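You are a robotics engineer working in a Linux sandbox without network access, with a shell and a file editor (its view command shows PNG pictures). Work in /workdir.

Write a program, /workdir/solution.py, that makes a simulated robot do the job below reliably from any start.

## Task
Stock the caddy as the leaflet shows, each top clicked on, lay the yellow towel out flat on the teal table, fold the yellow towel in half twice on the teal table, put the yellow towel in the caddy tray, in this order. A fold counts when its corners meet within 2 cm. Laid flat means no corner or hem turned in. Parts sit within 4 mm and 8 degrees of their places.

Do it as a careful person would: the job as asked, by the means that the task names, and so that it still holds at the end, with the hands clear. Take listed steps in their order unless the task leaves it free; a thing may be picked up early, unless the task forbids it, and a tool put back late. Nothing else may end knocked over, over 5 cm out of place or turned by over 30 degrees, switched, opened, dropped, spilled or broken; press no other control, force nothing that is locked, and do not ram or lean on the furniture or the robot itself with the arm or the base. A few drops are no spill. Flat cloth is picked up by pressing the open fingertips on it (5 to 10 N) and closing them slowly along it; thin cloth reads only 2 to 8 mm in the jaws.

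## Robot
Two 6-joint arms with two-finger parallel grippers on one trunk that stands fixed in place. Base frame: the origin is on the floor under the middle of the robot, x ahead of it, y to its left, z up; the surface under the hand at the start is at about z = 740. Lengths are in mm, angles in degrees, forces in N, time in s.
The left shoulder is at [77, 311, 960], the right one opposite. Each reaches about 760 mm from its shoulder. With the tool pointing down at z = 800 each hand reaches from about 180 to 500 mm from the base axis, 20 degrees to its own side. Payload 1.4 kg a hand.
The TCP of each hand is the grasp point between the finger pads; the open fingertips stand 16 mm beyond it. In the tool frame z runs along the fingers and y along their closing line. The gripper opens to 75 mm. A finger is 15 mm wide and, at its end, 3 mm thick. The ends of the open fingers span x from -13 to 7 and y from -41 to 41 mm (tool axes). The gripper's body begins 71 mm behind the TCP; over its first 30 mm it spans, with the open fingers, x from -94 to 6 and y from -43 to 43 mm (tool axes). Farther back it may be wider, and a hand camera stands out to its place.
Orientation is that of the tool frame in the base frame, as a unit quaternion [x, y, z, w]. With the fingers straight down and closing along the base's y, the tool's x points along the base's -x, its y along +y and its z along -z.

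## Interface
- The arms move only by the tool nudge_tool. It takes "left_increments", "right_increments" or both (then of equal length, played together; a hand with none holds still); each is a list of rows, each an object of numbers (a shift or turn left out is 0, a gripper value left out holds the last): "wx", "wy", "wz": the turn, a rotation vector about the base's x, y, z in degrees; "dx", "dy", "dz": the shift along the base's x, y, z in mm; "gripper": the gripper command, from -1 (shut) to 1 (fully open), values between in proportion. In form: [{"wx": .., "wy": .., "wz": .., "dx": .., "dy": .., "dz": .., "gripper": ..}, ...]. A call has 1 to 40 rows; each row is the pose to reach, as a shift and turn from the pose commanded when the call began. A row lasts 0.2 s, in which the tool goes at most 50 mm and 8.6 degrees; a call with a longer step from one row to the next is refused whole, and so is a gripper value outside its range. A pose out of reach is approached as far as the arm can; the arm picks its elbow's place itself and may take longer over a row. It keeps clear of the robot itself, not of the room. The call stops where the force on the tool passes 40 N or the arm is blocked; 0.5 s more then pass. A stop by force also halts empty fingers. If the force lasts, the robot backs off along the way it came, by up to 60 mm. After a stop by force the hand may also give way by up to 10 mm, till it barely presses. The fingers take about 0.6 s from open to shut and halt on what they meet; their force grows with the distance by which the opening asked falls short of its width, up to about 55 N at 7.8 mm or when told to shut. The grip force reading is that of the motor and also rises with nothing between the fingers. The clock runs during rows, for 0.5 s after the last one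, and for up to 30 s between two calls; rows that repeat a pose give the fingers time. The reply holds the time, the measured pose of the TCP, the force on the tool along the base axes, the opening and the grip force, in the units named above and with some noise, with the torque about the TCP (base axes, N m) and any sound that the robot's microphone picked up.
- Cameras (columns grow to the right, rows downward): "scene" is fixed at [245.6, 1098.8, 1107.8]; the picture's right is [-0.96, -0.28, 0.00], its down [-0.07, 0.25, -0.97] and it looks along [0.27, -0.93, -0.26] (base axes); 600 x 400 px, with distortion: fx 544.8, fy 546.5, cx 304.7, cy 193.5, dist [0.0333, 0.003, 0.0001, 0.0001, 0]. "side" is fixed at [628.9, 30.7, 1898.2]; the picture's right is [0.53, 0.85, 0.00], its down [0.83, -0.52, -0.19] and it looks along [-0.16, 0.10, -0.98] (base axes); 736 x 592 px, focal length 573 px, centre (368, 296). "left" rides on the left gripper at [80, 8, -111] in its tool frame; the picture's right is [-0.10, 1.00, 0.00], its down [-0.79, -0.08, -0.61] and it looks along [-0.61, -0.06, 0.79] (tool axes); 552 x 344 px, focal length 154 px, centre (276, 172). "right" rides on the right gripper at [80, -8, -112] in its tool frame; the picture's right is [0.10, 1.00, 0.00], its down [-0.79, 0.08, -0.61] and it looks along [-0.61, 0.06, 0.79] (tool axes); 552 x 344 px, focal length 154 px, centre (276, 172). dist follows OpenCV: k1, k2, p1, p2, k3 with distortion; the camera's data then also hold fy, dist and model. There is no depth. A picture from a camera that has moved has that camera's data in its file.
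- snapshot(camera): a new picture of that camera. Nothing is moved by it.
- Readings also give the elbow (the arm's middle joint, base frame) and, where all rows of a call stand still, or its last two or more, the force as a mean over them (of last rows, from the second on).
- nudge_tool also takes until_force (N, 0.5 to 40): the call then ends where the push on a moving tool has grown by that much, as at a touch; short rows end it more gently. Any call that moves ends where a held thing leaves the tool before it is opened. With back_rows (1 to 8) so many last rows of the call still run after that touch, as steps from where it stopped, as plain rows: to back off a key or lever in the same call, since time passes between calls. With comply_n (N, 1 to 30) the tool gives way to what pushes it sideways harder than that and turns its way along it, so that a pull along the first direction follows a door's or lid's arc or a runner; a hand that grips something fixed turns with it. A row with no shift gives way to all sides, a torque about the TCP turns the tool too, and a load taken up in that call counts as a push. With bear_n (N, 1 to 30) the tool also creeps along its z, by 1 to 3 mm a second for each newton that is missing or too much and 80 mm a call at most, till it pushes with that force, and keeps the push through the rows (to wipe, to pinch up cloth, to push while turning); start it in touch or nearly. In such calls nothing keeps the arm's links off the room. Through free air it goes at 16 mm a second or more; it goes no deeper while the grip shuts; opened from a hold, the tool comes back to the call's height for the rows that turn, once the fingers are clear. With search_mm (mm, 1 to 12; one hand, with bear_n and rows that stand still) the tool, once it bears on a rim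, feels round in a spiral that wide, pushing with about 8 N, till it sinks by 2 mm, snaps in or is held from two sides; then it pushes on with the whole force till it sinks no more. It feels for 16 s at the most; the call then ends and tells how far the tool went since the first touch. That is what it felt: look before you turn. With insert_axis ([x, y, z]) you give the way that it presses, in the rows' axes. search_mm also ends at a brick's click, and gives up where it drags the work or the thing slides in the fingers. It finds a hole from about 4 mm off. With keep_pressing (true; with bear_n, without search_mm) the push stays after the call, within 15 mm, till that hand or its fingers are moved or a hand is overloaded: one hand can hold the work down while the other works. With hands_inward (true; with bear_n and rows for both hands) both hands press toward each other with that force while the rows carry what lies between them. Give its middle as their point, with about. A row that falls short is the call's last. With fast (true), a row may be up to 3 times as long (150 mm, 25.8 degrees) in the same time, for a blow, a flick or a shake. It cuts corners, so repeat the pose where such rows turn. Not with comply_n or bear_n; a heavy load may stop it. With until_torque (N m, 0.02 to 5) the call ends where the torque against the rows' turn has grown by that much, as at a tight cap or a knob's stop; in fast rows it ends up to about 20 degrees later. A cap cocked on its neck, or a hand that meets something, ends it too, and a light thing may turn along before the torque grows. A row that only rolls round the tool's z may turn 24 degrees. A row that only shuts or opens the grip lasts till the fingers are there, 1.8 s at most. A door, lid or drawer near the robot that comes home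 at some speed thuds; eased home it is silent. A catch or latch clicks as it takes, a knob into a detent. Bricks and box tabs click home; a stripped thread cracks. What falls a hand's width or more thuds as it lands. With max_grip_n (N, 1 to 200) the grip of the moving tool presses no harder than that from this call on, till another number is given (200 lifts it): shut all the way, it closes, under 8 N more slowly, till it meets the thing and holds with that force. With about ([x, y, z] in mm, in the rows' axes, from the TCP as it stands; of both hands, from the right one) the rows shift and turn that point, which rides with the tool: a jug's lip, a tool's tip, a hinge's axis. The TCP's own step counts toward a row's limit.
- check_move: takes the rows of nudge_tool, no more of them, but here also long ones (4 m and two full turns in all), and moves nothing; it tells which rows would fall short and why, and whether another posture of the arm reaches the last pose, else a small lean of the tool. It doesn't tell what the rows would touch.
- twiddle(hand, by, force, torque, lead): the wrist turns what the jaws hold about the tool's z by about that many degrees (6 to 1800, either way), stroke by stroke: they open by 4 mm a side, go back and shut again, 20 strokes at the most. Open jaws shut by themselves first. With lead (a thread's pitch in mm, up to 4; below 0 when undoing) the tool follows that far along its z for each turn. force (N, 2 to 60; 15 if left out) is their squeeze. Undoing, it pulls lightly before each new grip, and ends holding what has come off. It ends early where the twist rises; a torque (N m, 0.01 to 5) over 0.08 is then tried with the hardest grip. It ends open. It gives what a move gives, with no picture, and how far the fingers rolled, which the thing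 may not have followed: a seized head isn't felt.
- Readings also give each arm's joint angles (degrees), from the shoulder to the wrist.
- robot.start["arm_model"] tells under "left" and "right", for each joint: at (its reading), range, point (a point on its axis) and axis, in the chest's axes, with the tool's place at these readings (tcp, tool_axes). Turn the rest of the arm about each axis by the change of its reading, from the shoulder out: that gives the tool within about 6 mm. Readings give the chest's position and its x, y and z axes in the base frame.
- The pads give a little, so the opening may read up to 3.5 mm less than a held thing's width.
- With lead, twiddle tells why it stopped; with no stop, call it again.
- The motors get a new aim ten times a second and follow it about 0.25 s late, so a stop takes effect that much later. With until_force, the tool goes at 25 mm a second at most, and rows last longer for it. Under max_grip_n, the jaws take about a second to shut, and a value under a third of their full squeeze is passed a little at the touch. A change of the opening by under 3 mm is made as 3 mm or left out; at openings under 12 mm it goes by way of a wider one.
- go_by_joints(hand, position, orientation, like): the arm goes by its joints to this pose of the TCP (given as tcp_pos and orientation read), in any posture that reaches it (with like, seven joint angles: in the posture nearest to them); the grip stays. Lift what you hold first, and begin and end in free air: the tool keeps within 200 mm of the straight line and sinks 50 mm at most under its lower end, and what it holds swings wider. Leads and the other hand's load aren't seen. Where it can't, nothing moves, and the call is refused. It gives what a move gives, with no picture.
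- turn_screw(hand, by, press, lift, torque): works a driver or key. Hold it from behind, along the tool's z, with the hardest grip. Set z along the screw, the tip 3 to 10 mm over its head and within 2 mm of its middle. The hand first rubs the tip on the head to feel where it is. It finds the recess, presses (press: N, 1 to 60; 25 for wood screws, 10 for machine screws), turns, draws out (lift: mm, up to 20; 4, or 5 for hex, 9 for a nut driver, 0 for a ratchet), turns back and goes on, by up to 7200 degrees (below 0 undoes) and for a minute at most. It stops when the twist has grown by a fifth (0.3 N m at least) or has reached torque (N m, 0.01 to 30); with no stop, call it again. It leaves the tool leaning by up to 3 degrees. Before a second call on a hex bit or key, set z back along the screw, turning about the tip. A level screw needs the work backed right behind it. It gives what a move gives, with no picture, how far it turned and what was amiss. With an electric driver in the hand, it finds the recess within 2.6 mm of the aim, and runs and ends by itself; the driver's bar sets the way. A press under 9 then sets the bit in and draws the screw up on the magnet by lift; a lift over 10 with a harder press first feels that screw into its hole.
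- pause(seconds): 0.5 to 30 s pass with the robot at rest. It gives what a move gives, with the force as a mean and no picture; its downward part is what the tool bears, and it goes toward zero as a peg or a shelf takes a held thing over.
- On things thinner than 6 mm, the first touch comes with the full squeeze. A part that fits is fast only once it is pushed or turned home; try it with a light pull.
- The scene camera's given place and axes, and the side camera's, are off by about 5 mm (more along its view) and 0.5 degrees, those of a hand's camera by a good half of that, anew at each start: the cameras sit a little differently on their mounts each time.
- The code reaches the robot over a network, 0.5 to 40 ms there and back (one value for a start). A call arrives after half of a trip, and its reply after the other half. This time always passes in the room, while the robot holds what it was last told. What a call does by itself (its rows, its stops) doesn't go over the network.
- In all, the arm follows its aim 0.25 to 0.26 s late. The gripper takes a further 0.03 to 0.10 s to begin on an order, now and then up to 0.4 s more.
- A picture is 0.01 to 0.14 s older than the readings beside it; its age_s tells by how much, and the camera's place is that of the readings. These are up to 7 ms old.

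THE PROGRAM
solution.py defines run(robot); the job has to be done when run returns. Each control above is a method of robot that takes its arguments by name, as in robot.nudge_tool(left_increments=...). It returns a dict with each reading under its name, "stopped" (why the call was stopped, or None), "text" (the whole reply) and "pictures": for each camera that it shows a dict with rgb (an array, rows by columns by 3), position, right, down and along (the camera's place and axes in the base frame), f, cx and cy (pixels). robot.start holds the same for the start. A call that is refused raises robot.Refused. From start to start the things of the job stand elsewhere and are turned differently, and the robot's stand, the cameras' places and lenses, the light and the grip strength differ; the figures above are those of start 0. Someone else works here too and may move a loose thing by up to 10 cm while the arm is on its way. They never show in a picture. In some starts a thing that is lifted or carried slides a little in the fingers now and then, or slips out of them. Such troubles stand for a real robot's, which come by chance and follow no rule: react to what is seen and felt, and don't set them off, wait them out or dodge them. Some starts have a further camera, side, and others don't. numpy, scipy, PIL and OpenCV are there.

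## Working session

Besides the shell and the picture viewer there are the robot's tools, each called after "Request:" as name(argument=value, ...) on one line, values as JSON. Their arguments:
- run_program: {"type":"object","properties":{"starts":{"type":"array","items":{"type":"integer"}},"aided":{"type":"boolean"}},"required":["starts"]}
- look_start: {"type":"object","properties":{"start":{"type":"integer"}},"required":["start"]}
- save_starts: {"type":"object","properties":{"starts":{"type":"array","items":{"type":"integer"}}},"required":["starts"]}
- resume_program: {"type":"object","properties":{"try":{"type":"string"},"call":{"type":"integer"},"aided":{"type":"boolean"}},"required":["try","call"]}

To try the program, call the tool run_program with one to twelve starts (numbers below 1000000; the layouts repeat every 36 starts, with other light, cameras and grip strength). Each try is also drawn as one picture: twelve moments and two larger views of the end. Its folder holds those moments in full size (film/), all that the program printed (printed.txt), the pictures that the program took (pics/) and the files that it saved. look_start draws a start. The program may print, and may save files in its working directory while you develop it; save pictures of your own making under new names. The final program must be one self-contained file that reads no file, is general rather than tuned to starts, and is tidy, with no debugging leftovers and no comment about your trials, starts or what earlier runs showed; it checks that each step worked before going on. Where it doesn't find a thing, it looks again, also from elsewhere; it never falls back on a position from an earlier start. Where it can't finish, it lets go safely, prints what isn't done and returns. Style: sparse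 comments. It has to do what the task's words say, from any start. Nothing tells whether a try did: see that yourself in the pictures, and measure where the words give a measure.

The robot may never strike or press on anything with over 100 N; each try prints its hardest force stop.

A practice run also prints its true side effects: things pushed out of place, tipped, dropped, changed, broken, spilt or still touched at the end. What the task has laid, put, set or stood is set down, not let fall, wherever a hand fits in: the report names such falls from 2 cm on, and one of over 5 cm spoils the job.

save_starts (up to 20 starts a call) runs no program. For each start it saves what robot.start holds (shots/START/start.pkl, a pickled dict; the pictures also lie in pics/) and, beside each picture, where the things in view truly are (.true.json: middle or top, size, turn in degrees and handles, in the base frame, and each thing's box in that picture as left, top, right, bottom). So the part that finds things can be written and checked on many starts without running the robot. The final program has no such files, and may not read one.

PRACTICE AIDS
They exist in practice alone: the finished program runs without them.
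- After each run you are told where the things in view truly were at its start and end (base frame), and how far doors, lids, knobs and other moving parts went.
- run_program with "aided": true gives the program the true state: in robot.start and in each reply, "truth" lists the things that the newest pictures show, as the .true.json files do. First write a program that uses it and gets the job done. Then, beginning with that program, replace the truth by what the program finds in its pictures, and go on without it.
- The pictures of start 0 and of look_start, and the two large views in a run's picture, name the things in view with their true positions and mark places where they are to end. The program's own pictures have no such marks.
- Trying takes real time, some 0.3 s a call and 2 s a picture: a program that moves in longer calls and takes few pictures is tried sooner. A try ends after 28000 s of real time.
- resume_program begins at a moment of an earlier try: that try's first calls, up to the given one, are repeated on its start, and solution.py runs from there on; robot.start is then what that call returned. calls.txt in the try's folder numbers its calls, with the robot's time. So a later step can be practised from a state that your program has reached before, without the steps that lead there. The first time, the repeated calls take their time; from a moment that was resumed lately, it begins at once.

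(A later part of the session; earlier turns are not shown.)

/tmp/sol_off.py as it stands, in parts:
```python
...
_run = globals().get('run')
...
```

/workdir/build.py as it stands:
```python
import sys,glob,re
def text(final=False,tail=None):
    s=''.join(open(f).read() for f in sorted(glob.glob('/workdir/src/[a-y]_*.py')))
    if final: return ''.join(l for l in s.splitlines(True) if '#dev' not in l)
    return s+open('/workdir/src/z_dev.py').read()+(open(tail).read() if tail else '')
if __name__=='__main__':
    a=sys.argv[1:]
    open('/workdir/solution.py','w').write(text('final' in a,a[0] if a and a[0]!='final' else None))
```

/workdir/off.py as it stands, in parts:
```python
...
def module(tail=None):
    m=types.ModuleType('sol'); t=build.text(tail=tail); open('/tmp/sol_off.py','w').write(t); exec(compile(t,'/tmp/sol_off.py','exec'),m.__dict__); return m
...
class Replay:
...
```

```bash
cd /workdir && cat src/i_towel.py
```

```text
def tip_of(R):
    """The way from the TCP to the lowest part of the fingertips."""
    x = np.clip(-1.5 - 40 * R[2, 0], -8, 5)
    return np.r_[(R @ [x, 0, TIP])[:2], min((R @ [edge, 0, TIP])[2] for edge in (-8, 5))]


def tip_pose(xy, height, R):
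    return at_height(xy, height) - tip_of(R), R


def toward(R, way):
    """The jaws' closing line on the table, in the sense of that way, and shortened where it runs across it."""
    closing = unit(R[:2, 1])
    return closing * np.clip(2 * closing @ way, -1, 1)


class Grip:
    """A pinch at the cloth's rim: the outer finger sweeps the rim against the inner one, which stays at the anchor.

    On a pile of layers the hand leans by the pile's height, so that the outer finger still reaches the table.
    At a level over the table it doesn't press, and takes only what lies higher.
    """

    PRESS = 7.0

    def __init__(self, corner, yaw, tilt, bite, pile=0.0, level=0.0):
        self.corner, self.yaw, self.tilt, self.pile, self.level = corner, yaw, tilt, pile, level
        self.way, self.aligned = toward(attitude(yaw), corner.inward), abs(heading(yaw + 90) @ corner.inward)
        self.bite = bite if self.aligned > 0.85 else max(bite, 34.0)
        gap = self.bite + 7 + pile / 4
        self.opening = np.hypot(gap, pile)
        self.xy = corner.xy + (self.bite - gap / 2) * corner.inward
        self.anchor = self.xy + gap / 2 * self.way

    def at(self, xy, level=None):
        return Grip(Corner(xy, self.corner.edges), self.yaw, self.tilt, self.bite, self.pile, level or self.level)

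    def attitude(self, lean):
        return swung(attitude(self.yaw, self.tilt), unit(self.way), lean)

    def pose(self, height=0.0, opening=None):
        """The tool's pose at that opening, with the outer fingertip at that height."""
        opening = self.opening if opening is None else opening
        lean = np.degrees(np.arcsin(self.pile / max(opening, 19)))
        across, rise = heading(lean)
        height += self.level + (opening / 2 + 3) * rise
        return tip_pose(self.anchor - opening / 2 * across * self.way, height, self.attitude(lean))

    def steps(self):
        """Presses and shuts. On a pile the push helps the outer finger over the table, and eases off under the rim."""
        push = np.r_[0.22 * self.pile * self.way, -self.PRESS] * (self.level == 0)
        steps = [Step(*self.pose(), pace=4), Step(*self.pose(), force=push * UP, rows=3), Step(*self.pose(), force=push * UP, rows=2)]
        for width, ease in zip([*np.linspace(self.opening, 13, 5)[1:], 0.0], (0, 0.01, 0.03, 0.05, 0.06)):
            steps.append(Step(*self.pose(0, width), width, (1 - ease * self.pile) * push, rows=1 + (width > 0)))
        return steps


class Handler:
    """Looks at the towel, pinches it, carries it and lets it go."""

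    def __init__(self, cell):
        self.cell, self.scene, self.rig = cell, cell.scene, cell.rig
        self.left, self.right = cell.arms
        self.shape, self.views = None, []
        self.last = self.scene.towel.corners.mean(0) if self.scene.towel else self.scene.caddy.xy - [0, 500]

    def outlook(self, arm, points, known, sides, other):
        """The free pose from which the camera shows most of what isn't known of the points, and what it adds."""
        (shift, axes), options = arm.model.eye(), []
        for dx, dy, height in itertools.product((-240, -170, -100, -30), sides, (200, 270)):
            spot = np.maximum(points[:, :2].mean(0) + [dx, dy * arm.sign], [215, -700])
            for turned, tilt in itertools.product(range(-90, 91, 30), (-18, 0, 18, 36)):
                p, R = at_height(spot, height), attitude(arm.radial(spot) + turned, tilt)
                rays = points - p - R @ shift
                u, v, depth = (rays @ R @ axes).T
                sight = (abs(u) < 1.65 * depth) & (abs(v) < depth) & ((abs(u) > 0.75 * depth) | (v < -0.22 * depth))
                gain = sight * ~Trunk.hides(p + R @ shift, rays) * sharpness(rays) ** 2
                options.append((np.exp(-4 * (known + gain)).mean() + abs(turned) / 3000, p, R, gain))
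        for _, p, R, gain in sorted(options, key=lambda option: option[0])[:200]:
            if (arm.model.reaches(p, R, 50) and clearance([(p, R)], OPEN, self.scene.obstacles()) > 25
                    and all(apart(arm.model.body(p, R), body) > 50 for body in other)):
                return (p, R), gain
        return None, 0.0

    def views_of(self, xy, sides=(130, 220)):
        """New views of these places on the table, by both hands where they can."""
        points, goals, known = np.c_[xy, np.full(len(xy), TABLE)], {}, 0.0
        first = self.cell.nearest_arm(xy.mean(0))
        for arm in (first, self.cell.other(first)):
            goal, gain = self.outlook(arm, points, known, sides, [hand.model.body(*goals[hand]) for hand in goals])
            known = known + gain
            if goal:
                goals[arm] = goal
            else:
                self.cell.park(arm)
        if goals:
            self.cell.go_together(goals)
        return [self.snap(arm) for arm in goals]

    def snap(self, arm):
        view = arm.snap()
        self.scene.register(view)
        return view

    def look(self, reach=200):
        """Finds the towel's whole outline."""
        home = self.scene.caddy.xy - [0, 380]
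        for xy in (self.last, home, home - [0, 300], home + [150, -150], self.last):
            grid = Grid(xy - 400, xy + 400, 2)
            self.views = self.views_of(xy + Grid((-reach, -reach), (reach + 1, reach + 1), reach / 4).xy.reshape(-1, 2))
            for more in range(3, -1, -1):
                shape = Shape(self.views, grid, self.scene.caddy)
                if shape.area < 6000 or self.scene.caddy.local(at_height(shape.centre, 0))[1] > -Caddy.HALF[1]:
                    break
                self.shape, self.last, self.scene.towel = shape, shape.centre, Heap(shape.outline)
                hidden = shape.hidden()
                hidden = hidden[hidden[:, 0] > self.cell.near_edge() + 8]
                if len(hidden) < 8 or not more:
                    show(self, "shape")  #dev
                    return shape
                beyond = hidden[::3] + 50 * unit(hidden[::3] - shape.centre)
                self.views += self.views_of(np.r_[hidden[::3], beyond], (-100, 0, 130, 220))
        raise Failure("the towel is not to be found")

    def grips(self, arm, corner, bite, least=0.0, wanted=None, pile=0.0, tilts=(0, 10, 18, 25, 31, 37, 43, 47)):
        """Ways to pinch a corner, as (cost, grip), the cheapest first."""
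        radial, found = arm.radial(corner.xy), []
        obstacles = self.scene.obstacles(self.scene.towel)
        if corner.xy[0] < self.cell.near_edge() + 6:
            return []
        for yaw in bearing(corner.inward) + np.arange(0, 360, 15):
            turned, options = wrap(yaw - radial), []
            for tilt in tilts if abs(turned) < 100 and Grip(corner, yaw, 0, bite).aligned >= least else ():
                grip = Grip(corner, radial + turned, tilt, bite, pile)
                bend = arm.model.bend(*grip.pose())
                room = bend > 24 and min(clearance([grip.pose()], grip.opening, obstacles), clearance(
                    [arm.model.command(*grip.pose(), -grip.PRESS * UP)], grip.opening, [Trunk], table=False) - 7)
                if room > 5:
                    options.append((0.4 * abs(tilt - tilts[0]) + 0.8 * max(52 - bend, 0) + 0.3 * max(25 - room, 0), grip))
                    if bend > 52:
                        break
            if options:
                cost, grip = min(options, key=lambda option: option[0])
                twist = 0 if wanted is None else max(abs(wrap(yaw - wanted)) - 55, 0) / 4
                found.append((cost + abs(turned) / 25 + 25 * max(0.93 - grip.aligned, 0) + twist, grip))
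        return sorted(found, key=lambda item: item[0])

    def pair(self, corners, wanted, bite=None):
        """The best grips of both hands on two corners, and their cost."""
        options = [[(cost, grip, np.vstack([arm.model.body(*grip.pose(height, 0)) for height in (0, 70)]))
                    for cost, grip in self.grips(arm, corner, bite or corner.bite, 0.8 * (corner.angle > 125), wanted)]
                   for arm, corner in zip(self.cell.arms, corners)]
        for left, right in sorted(itertools.product(*options), key=lambda two: two[0][0] + two[1][0]):
            if apart(left[2], right[2]) > 50:
                return left[0] + right[0], {self.left: left[1], self.right: right[1]}
        return np.inf, None

    def approach(self, grips, refine=None):
        """Brings the open fingers over the grips and looks again. Returns the grips as they are then, or None."""
        goals = {arm: arm.raised(*grip.pose(), TABLE + 100, 0) for arm, grip in grips.items()}
        if None in goals.values() or self.cell.go_together(goals):
            return None
        views = [self.snap(arm) for arm in grips]
        if not all(self.shape.agrees(view, grip.xy) for view, grip in zip(views, grips.values())):
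            return None
        shape = Shape(self.views + views, self.shape.grid, self.scene.caddy)
        corners = refine(shape) if refine else shape.corners(165)
        for arm, grip in grips.items():
            nearest = min(corners, key=lambda corner: norm(corner.xy - grip.corner.xy), default=grip.corner)
            note("take", arm.side, "yaw", int(grip.yaw), "tilt", grip.tilt, "al", grip.aligned, "bite", grip.bite, grip.corner.xy, "moved", nearest.xy - grip.corner.xy, "angle", int(nearest.angle), true_corner(self, nearest.xy))  #dev
            grips[arm] = grip.at(nearest.xy) if norm(nearest.xy - grip.corner.xy) < 25 else grip
            arm.trust_readings()
        self.rig.move({arm: [Step(*goals[arm], grip.opening), Step(*grip.pose(14 + grip.pile), pace=14)]
                       for arm, grip in grips.items()})
        return grips

    def shut(self, grips):
        """Pinches the cloth and lifts it a little; tells whether it is held."""
        for arm in grips:
            arm.trust_readings()
        self.rig.move({arm: grip.steps() for arm, grip in grips.items()}, rest=2)
        note("shut", [(arm.width, arm.pose()[0] - grip.pose(0, 0)[0], arm.force[2]) for arm, grip in grips.items()])  #dev
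        self.rig.move({arm: [Step(*grip.pose(0, 0), 0.0, rows=2), Step(*grip.pose(14, 0), pace=7)] for arm, grip in grips.items()})
        held(self, grips, "taken")  #dev
        if self.holds(grips):
            return True
        self.let_go({arm: -grip.corner.inward for arm, grip in grips.items()})
        return False

    def take(self, grips, refine=None):
        """Returns the grips as they were made, or None with the hands empty."""
        grips = self.approach(grips, refine)
        return grips if grips and self.shut(grips) else None

    def take_one(self, arm, options, refine=None):
        self.cell.park(self.cell.other(arm))
        grips = options and self.take({arm: options[0][1]}, refine)
        return grips[arm] if grips else None

    @staticmethod
    def holds(arms):
        return all(arm.width > 0.4 and arm.asked < 20 for arm in arms)

    def posture(self, arm, xy, height, yaw):
        """The most upright pose that has the fingertips there without stretching the arm."""
        radial, options = arm.radial(xy), []
        upright = attitude(radial + np.clip(wrap(yaw - radial), -104, 104))
        for swing in range(0, int(min(47 + height / 6, 85)), 3):
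            pose = tip_pose(xy, height, arm.swung(upright, xy, swing))
            options.append((min(arm.model.bend(*pose), 48), swing, pose))
            if options[-1][0] == 48:
                break
        note("UNREACHED", arm.side, xy, height) if max(option[0] for option in options) < 20 else None  #dev
        return max(options, key=lambda option: option[:2])[2]

    def room(self, poses, opening=34.0):
        return clearance(poses, opening, self.scene.obstacles(self.scene.towel))

    def course(self, arm, places):
        """Poses through (xy, height, yaw) places, with the hand turned aside where it would come near something."""
        options = []
        for aside in (0, 25, -25, 50, -50):
            poses = [self.posture(arm, xy, height, yaw + aside * min(2.5 * (k + 1) / len(places), 1))
                     for k, (xy, height, yaw) in enumerate(places)]
            options.append((self.room(poses) - abs(aside) / 10, poses))
            if self.room(poses) > 20:
                break
        note("course", arm.side, [round(option[0]) for option in options]) if len(options) > 1 else None  #dev
        return max(options, key=lambda option: option[0])[1]

    def carry(self, courses, pace=22.0, rest=1):
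        """Takes the hands through their poses; tells whether the cloth is still held."""
        stopped = self.rig.move({arm: [Step(*pose, pace=pace) for pose in poses] for arm, poses in courses.items()}, rest)
        return self.holds(courses) and not stopped

    def steer(self, paths, pace=22.0, rest=1):
        return self.carry({arm: self.course(arm, places) for arm, places in paths.items()}, pace, rest)

    def tip(self, arm):
        p, R = arm.pose()
        return p + tip_of(R)

    def let_go(self, ways, stroke=0.0, opening=32.0):
        """Opens with the inner finger at rest; that finger then strokes the rim flat, the way the rim points."""
        plans = {}
        for arm, way in ways.items():
            p, R = arm.pose()
            arm.trust_readings()
            opened = p + np.r_[(opening - arm.width) / 2 * toward(R, way), 1 + opening / 2 * abs(R[2, 1])]
            end = opened + np.r_[stroke * way, 0]
            plans[arm] = [Step(opened, R, opening), Step(opened, R), Step(end, R, pace=6), Step(end + 22 * UP, R, pace=8),
                          Step(*(arm.raised(end, R, end[2] + 70, 0) or (end + 40 * UP, R)), pace=20)]
        self.rig.move(plans, rest=0)

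    def slip_off(self, arm, way, slope=0.35, opening=40.0):
        """Lets go with a leaning hand: the upper finger opens, and the lower one is drawn out that way."""
        p, R = arm.pose()
        arm.trust_readings()
        opened = p + (opening - arm.width) / 2 * R[:, 1] * np.sign(R[2, 1])
        out = opened + 32 * np.r_[way, slope]
        arm.move(Step(opened, R, opening, rows=3), Step(opened, R), Step(out, R, pace=6), Step(out + 60 * UP, R, pace=15), rest=0)

    def abandon(self, arms):
        """Lowers what is still held onto the table with one hand, and lets go."""
        note("ABANDON", [(arm.side, arm.width) for arm in arms])  #dev
        holding = [arm for arm in arms if self.holds([arm])][-1:]
        free = {arm: heading(0) for arm in arms if arm not in holding}
        if free:
            self.let_go(free)
        for arm in holding:
            self.cell.park(self.cell.other(arm))
            tip, yaw = self.tip(arm), bearing(arm.pose()[1][:, 1]) - 90
            xy = np.array([max(tip[0], self.cell.near_edge() + 150), min(tip[1], self.scene.caddy.xy[1] - 280)])
            self.steer({arm: [(xy, max(tip[2] - TABLE, 30), yaw), (xy + [60, 0], 15, yaw)]})
            self.let_go({arm: heading(0)})
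            self.last = xy
```

```bash
cd /workdir && cat > t87.py <<'E'
# full replay with the present code, with the notes on stdout
from off import *
m=module()
for run in sys.argv[1:]:
    r=Replay(run,m)
    try: m._run(r)
    except End as e: print('END',e,r.i,len(r.c))
E
timeout 500 python3 t87.py 036_start257 2>&1 | grep -v "look \|aim \|push \|agrees\|caddy support" | cut -c1-220 | head -80
```

```text
[21 27s 10r] survey caddy [366.4 355.4  -0. ] off [-3.6  0.4  0. ] leaflet [510.  415.   -0.1] {'bottle': array([518. , 123.3]), 'tin': array([315.4, 152.9]), 'applicator': array([595.9,  13.2]), 'cap': array([354.9, -47
[21 27s 10r] direct bottle [np.float64(59.1), 2.5, 5.0, 7.0, np.float64(61.0)]
[28 46s 10r] shut bottle 38.90 [-1.   0.2 -1.7]
[29 46s 10r] held [ 6.  -0.2 52.2] true-est [-0.4 -0.6  0. ] tilt 0
[41 56s 11r] peck (0, 0) [1.  0.1 2.2] depth 13.70 [-1.7  0.4 -0.8]
[44 61s 11r] placed bottle [ 0.8 -0. ] 0.81 true-est [0.3 0.1 0. ] tilt 0
[44 61s 11r] direct cap [0.0, 2.5, 5.0, 7.0, 14.2]
[51 71s 12r] shut cap 21.80 [-0.   0.9 -0.8]
[52 71s 12r] held [-1.5 -0.4 18.2] true-est [-0.3  0.5  0. ] tilt 0
[60 81s 12r] peck (0, 0) [ 0.8 -0.5  1.4] depth 13.50 [2.2 0.3 1.8]
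[67 91s 12r] placed cap [ 0.5 -1.5] 0.88 true-est [-0.9  0.3  0.2] tilt 0
[67 91s 13r] direct applicator []
[67 91s 16r] relay applicator left [595.2  12.7] [328. -35.] None 0.79 0.79
[74 104s 17r] shut applicator 46.70 [-0.  -0.3 -3.3]
[75 104s 17r] held [12.3 -0.5 27.1] true-est [-1.8 -0.6  0. ] tilt 0
[79 110s 17r] set down [-0.5  1.   0.3]
[80 114s 17r] direct applicator [inf, np.float64(56.4), np.float64(54.9), np.float64(56.9), np.float64(65.9)]
[86 120s 17r] shut applicator 46.70 [ 0.3 -0.9 -0.3]
[87 120s 17r] held [ 8.1 -0.4 32.7] true-est [-0.2  1.5  0. ] tilt 0
[95 130s 18r] peck (0, 0) [ 0.4 -1.   0.1] depth 13.70 [-2.7  0.8  0.6]
[98 134s 18r] placed applicator [ 0.9 -0.9] 0.89 true-est [-0.8 -0.1  0. ] tilt 0
[98 134s 18r] direct grip [np.float64(30.3), np.float64(26.4), np.float64(13.9), np.float64(19.6), np.float64(14.7)]
[104 141s 18r] shut grip 27.80 [-0.4 -0.5 -0.6]
[105 141s 18r] held [ 6.4 -0.2 24.7] true-est [-0.4  0.6  0. ] tilt 0
[112 147s 19r] SLID grip 0.68 [-0.8 -0.   0.2 -1. ]
[113 150s 19r] peck (0, 0) [-0.8 -0.4  1.4] depth 10.00 [-0.8  0.7  3. ]
[121 160s 19r] placed grip [-0.1 -0.3] 0.97 true-est [-0.5  0.   0. ] tilt 0
[121 160s 19r] direct tin [np.float64(27.9), np.float64(28.3), np.float64(30.8), np.float64(34.4), np.float64(31.6)]
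[128 168s 19r] shut tin 50.90 [-0.4  0.7 -0.5]
[129 168s 19r] held [-1.9 -0.4 36.3] true-est [-0.6  0.3  0. ] tilt 0
[137 176s 20r] peck (0, 0) [ 1.4 -0.5  0.3] depth 13.70 [ 0.1  0.6 -0.4]
[140 180s 20r] placed tin [0.1 0.7] 0.86 true-est [-0.1  0.4  0. ] tilt 0
[140 180s 20r] direct lid [np.float64(8.9), np.float64(9.2), np.float64(22.1), np.float64(16.6), np.float64(11.4)]
[146 188s 20r] shut lid 57.00 [-0.1  0.5 -1.8]
[147 188s 20r] held [-1.  -0.2 16.5] true-est [-0.2  0.7  0.5] tilt 0
[157 198s 21r] peck (0, 0) [1.6 0.8 1.6] depth 10.00 [ 0.1 -0.3  1.9]
[164 207s 21r] placed lid [0.9 0.1] 0.96 true-est [-1.   0.7 -0.2] tilt 0
[170 215s 22r] shape (443 -221 3) (425 -377 3) (545 -270 27) (433 -69 3) open 0.32 top 65.00 area 0.32 SPREAD 308.10
[170 215s 22r] flat? [ 80.4 180.5 234.4 244. ] stray 33.77 area 0.32 [136.8  87.1 122.1  59.9]
[170 215s 22r] pair 1.85 [423.4 -70.5] [ 424.4 -382.5] 9.68
[174 221s 23r] take left yaw -5 tilt 18 al 0.97 bite 36.00 [423.4 -70.5] moved [0.7 1. ] angle 64 true 3 at [8.5 0.1 3. ]
[174 221s 23r] take right yaw -17 tilt 0 al 1.00 bite 29.00 [ 424.4 -382.5] moved [-1.   0.6] angle 87 true 1 at [1.1 4.4 3. ]
[176 228s 23r] shut [(6.1, array([1.3, 6.7, 3.5]), np.float64(10.1)), (3.6, array([-3.6, -4.7,  2.2]), np.float64(10.6))]
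[180 232s 23r] taken [('left', 5.0, array([ 427., -102.,   10.])), ('right', 3.4, array([ 431., -355.,    7.]))] (442 -220 3) (432 -356 9) (545 -270 27) (431 -100 10)
[190 249s 23r] stretch 445.82 436.67 [ 1.1 -2.1  0.9] [-1.   2.7 -1.7]
[193 249s 23r] taut [('left', 5.0, array([312.,  81., 366.])), ('right', 3.4, array([ 308., -356.,  365.]))] (300 -131 154) (315 -357 372) (351 -105 197) (314 81 365)
[193 249s 23r] lay -1 585.00 282.00
[197 259s 23r] laid [('left', 5.0, array([291.,  67.,   9.])), ('right', 3.4, array([ 285., -354.,    5.]))] (485 -138 3) (288 -353 8) (481 -108 8) (289 69 7)
[204 270s 24r] shape (477 -115 3) (259 -325 15) (473 -85 8) (261 127 3) open 0.49 top 26.00 area 0.48 SPREAD 452.00
[204 270s 24r] flat? [300.7  41.7 296.5 464.4] stray 16.04 area 0.48 [ 73.8 124.7 132.5  47.4]
[204 270s 25r] pair 1.40 [472.8 -81.4] [ 265.3 -338.7] 16.42
[204 270s 25r] pair 1.39 [ 474.9 -123. ] [ 265.3 -338.7] 21.71
[207 276s 26r] take left yaw -51 tilt 25 al 0.97 bite 36.00 [472.8 -81.4] moved [ 1.6 -4.9] angle 143 true 2 at [-1.9  0.8  8. ]
[207 276s 26r] take right yaw -8 tilt 0 al 1.00 bite 36.00 [ 265.3 -338.7] moved [-6.2  6.1] angle 68 true 1 at [-0.6  7.  15. ]
[209 283s 26r] shut [(3.8, array([7.2, 1.8, 3.3]), np.float64(8.8)), (3.7, array([-1.3, -4.8,  3.9]), np.float64(14.7))]
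[212 285s 26r] taken [('left', 3.8, array([ 447., -104.,   10.])), ('right', 3.1, array([ 263., -298.,   11.]))] (476 -112 3) (263 -297 26) (449 -101 10) (262 126 3)
[216 294s 26r] stretch 317.92 299.74 [-0.2 -1.6 -2. ] [ 0.2  2.6 -1.7]
[219 294s 26r] taut [('left', 3.8, array([310.,  73., 369.])), ('right', 3.0, array([ 310., -227.,  368.]))] (325 -222 60) (308 -222 384) (308 72 369) (299 101 69)
[219 294s 26r] lay 1 215 578.00
[223 302s 26r] laid [('left', 3.7, array([576.,  71.,   7.])), ('right', 3.0, array([ 577., -222.,    7.]))] (271 -243 5) (578 -216 23) (574 71 8) (254 84 9)
[227 308s 26r] shape (270 -243 5) (594 -226 9) (576 94 3) (253 83 9) open 1.00 top 9.00 area 1.00 SPREAD 460.18
[227 308s 26r] flat? [330.6 327.5 331.5 337. ] stray 5.38 area 1.00 [94.4 86.2 93.7 84.5]
[227 308s 27r] fold plans 3.07 True [51.9 70.6]
[231 313s 27r] take left yaw -29 tilt 25 al 0.97 bite 35.00 [581.   96.4] moved [-1.8 -1.6] angle 88 true 2 at [-3.7 -1.2  3. ]
[231 313s 27r] take right yaw 18 tilt 18 al 0.87 bite 35.00 [ 598.5 -230.7] moved [-0.8  1.5] angle 88 true 1 at [-4.3  2.8  9. ]
[233 320s 28r] shut [(2.9, array([6.3, 8.9, 0.7]), np.float64(7.8)), (3.4, array([ 6.1, -9.8,  1.3]), np.float64(8.2))]
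[236 322s 28r] taken [('left', 2.5, array([562.,  72.,   9.])), ('right', 2.8, array([ 582., -207.,    7.]))] (272 -242 5) (584 -206 19) (558 77 11) (254 83 9)
[236 322s 28r] arch left twist -78.42 1 0 end [286.1  69.7]
[236 322s 28r] arch right twist 89.33 1 0 end [ 300.8 -208.1]
[239 328s 28r] lay over [17. 17.] hem [4.4 6. ] crease [10.4 -4.5] lack [37.6  5.9]
[239 328s 28r] laid over [] (265 -241 6) (302 -206 23) (285 83 18) (250 80 9)
[239 328s 28r] arch left twist -78.42 0.75 0 end [254.5  68.2]
[239 328s 28r] arch right twist 89.33 1 0 end [ 295.4 -208.3]
[242 333s 28r] lay over [-15.   11.7] hem [8.1 9.1] crease [-12.   -8.7] lack [0.2 3.8]
[242 333s 28r] laid over [] (262 -241 6) (293 -206 22) (251 81 15) (239 78 4)
[245 333s 28r] over [('left', 2.4, array([251.,  69.,  12.])), ('right', 2.6, array([ 292., -206.,   12.]))] (262 -241 6) (293 -206 22) (251 81 15) (239 78 4)
[252 343s 29r] shape (256 -244 4) (252 -229 9) (242 89 12) (241 81 6) open 0.51 top 24.00 area 0.51 SPREAD 333.29
[252 343s 29r] flat? [161.1 331.6 165.8 334.2] stray 4.12 area 0.51 [95.7 94.7 91.9 99.4]
[252 343s 29r] folded? 1 [170.6 337.9] fill 0.970
[255 349s 29r] take right yaw 2 tilt 10 al 1.00 bite 44 [ 366.3 -242.3] moved [-0.   0.5] angle 177 true 0 at [-110.7   -2.7    4. ]
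```

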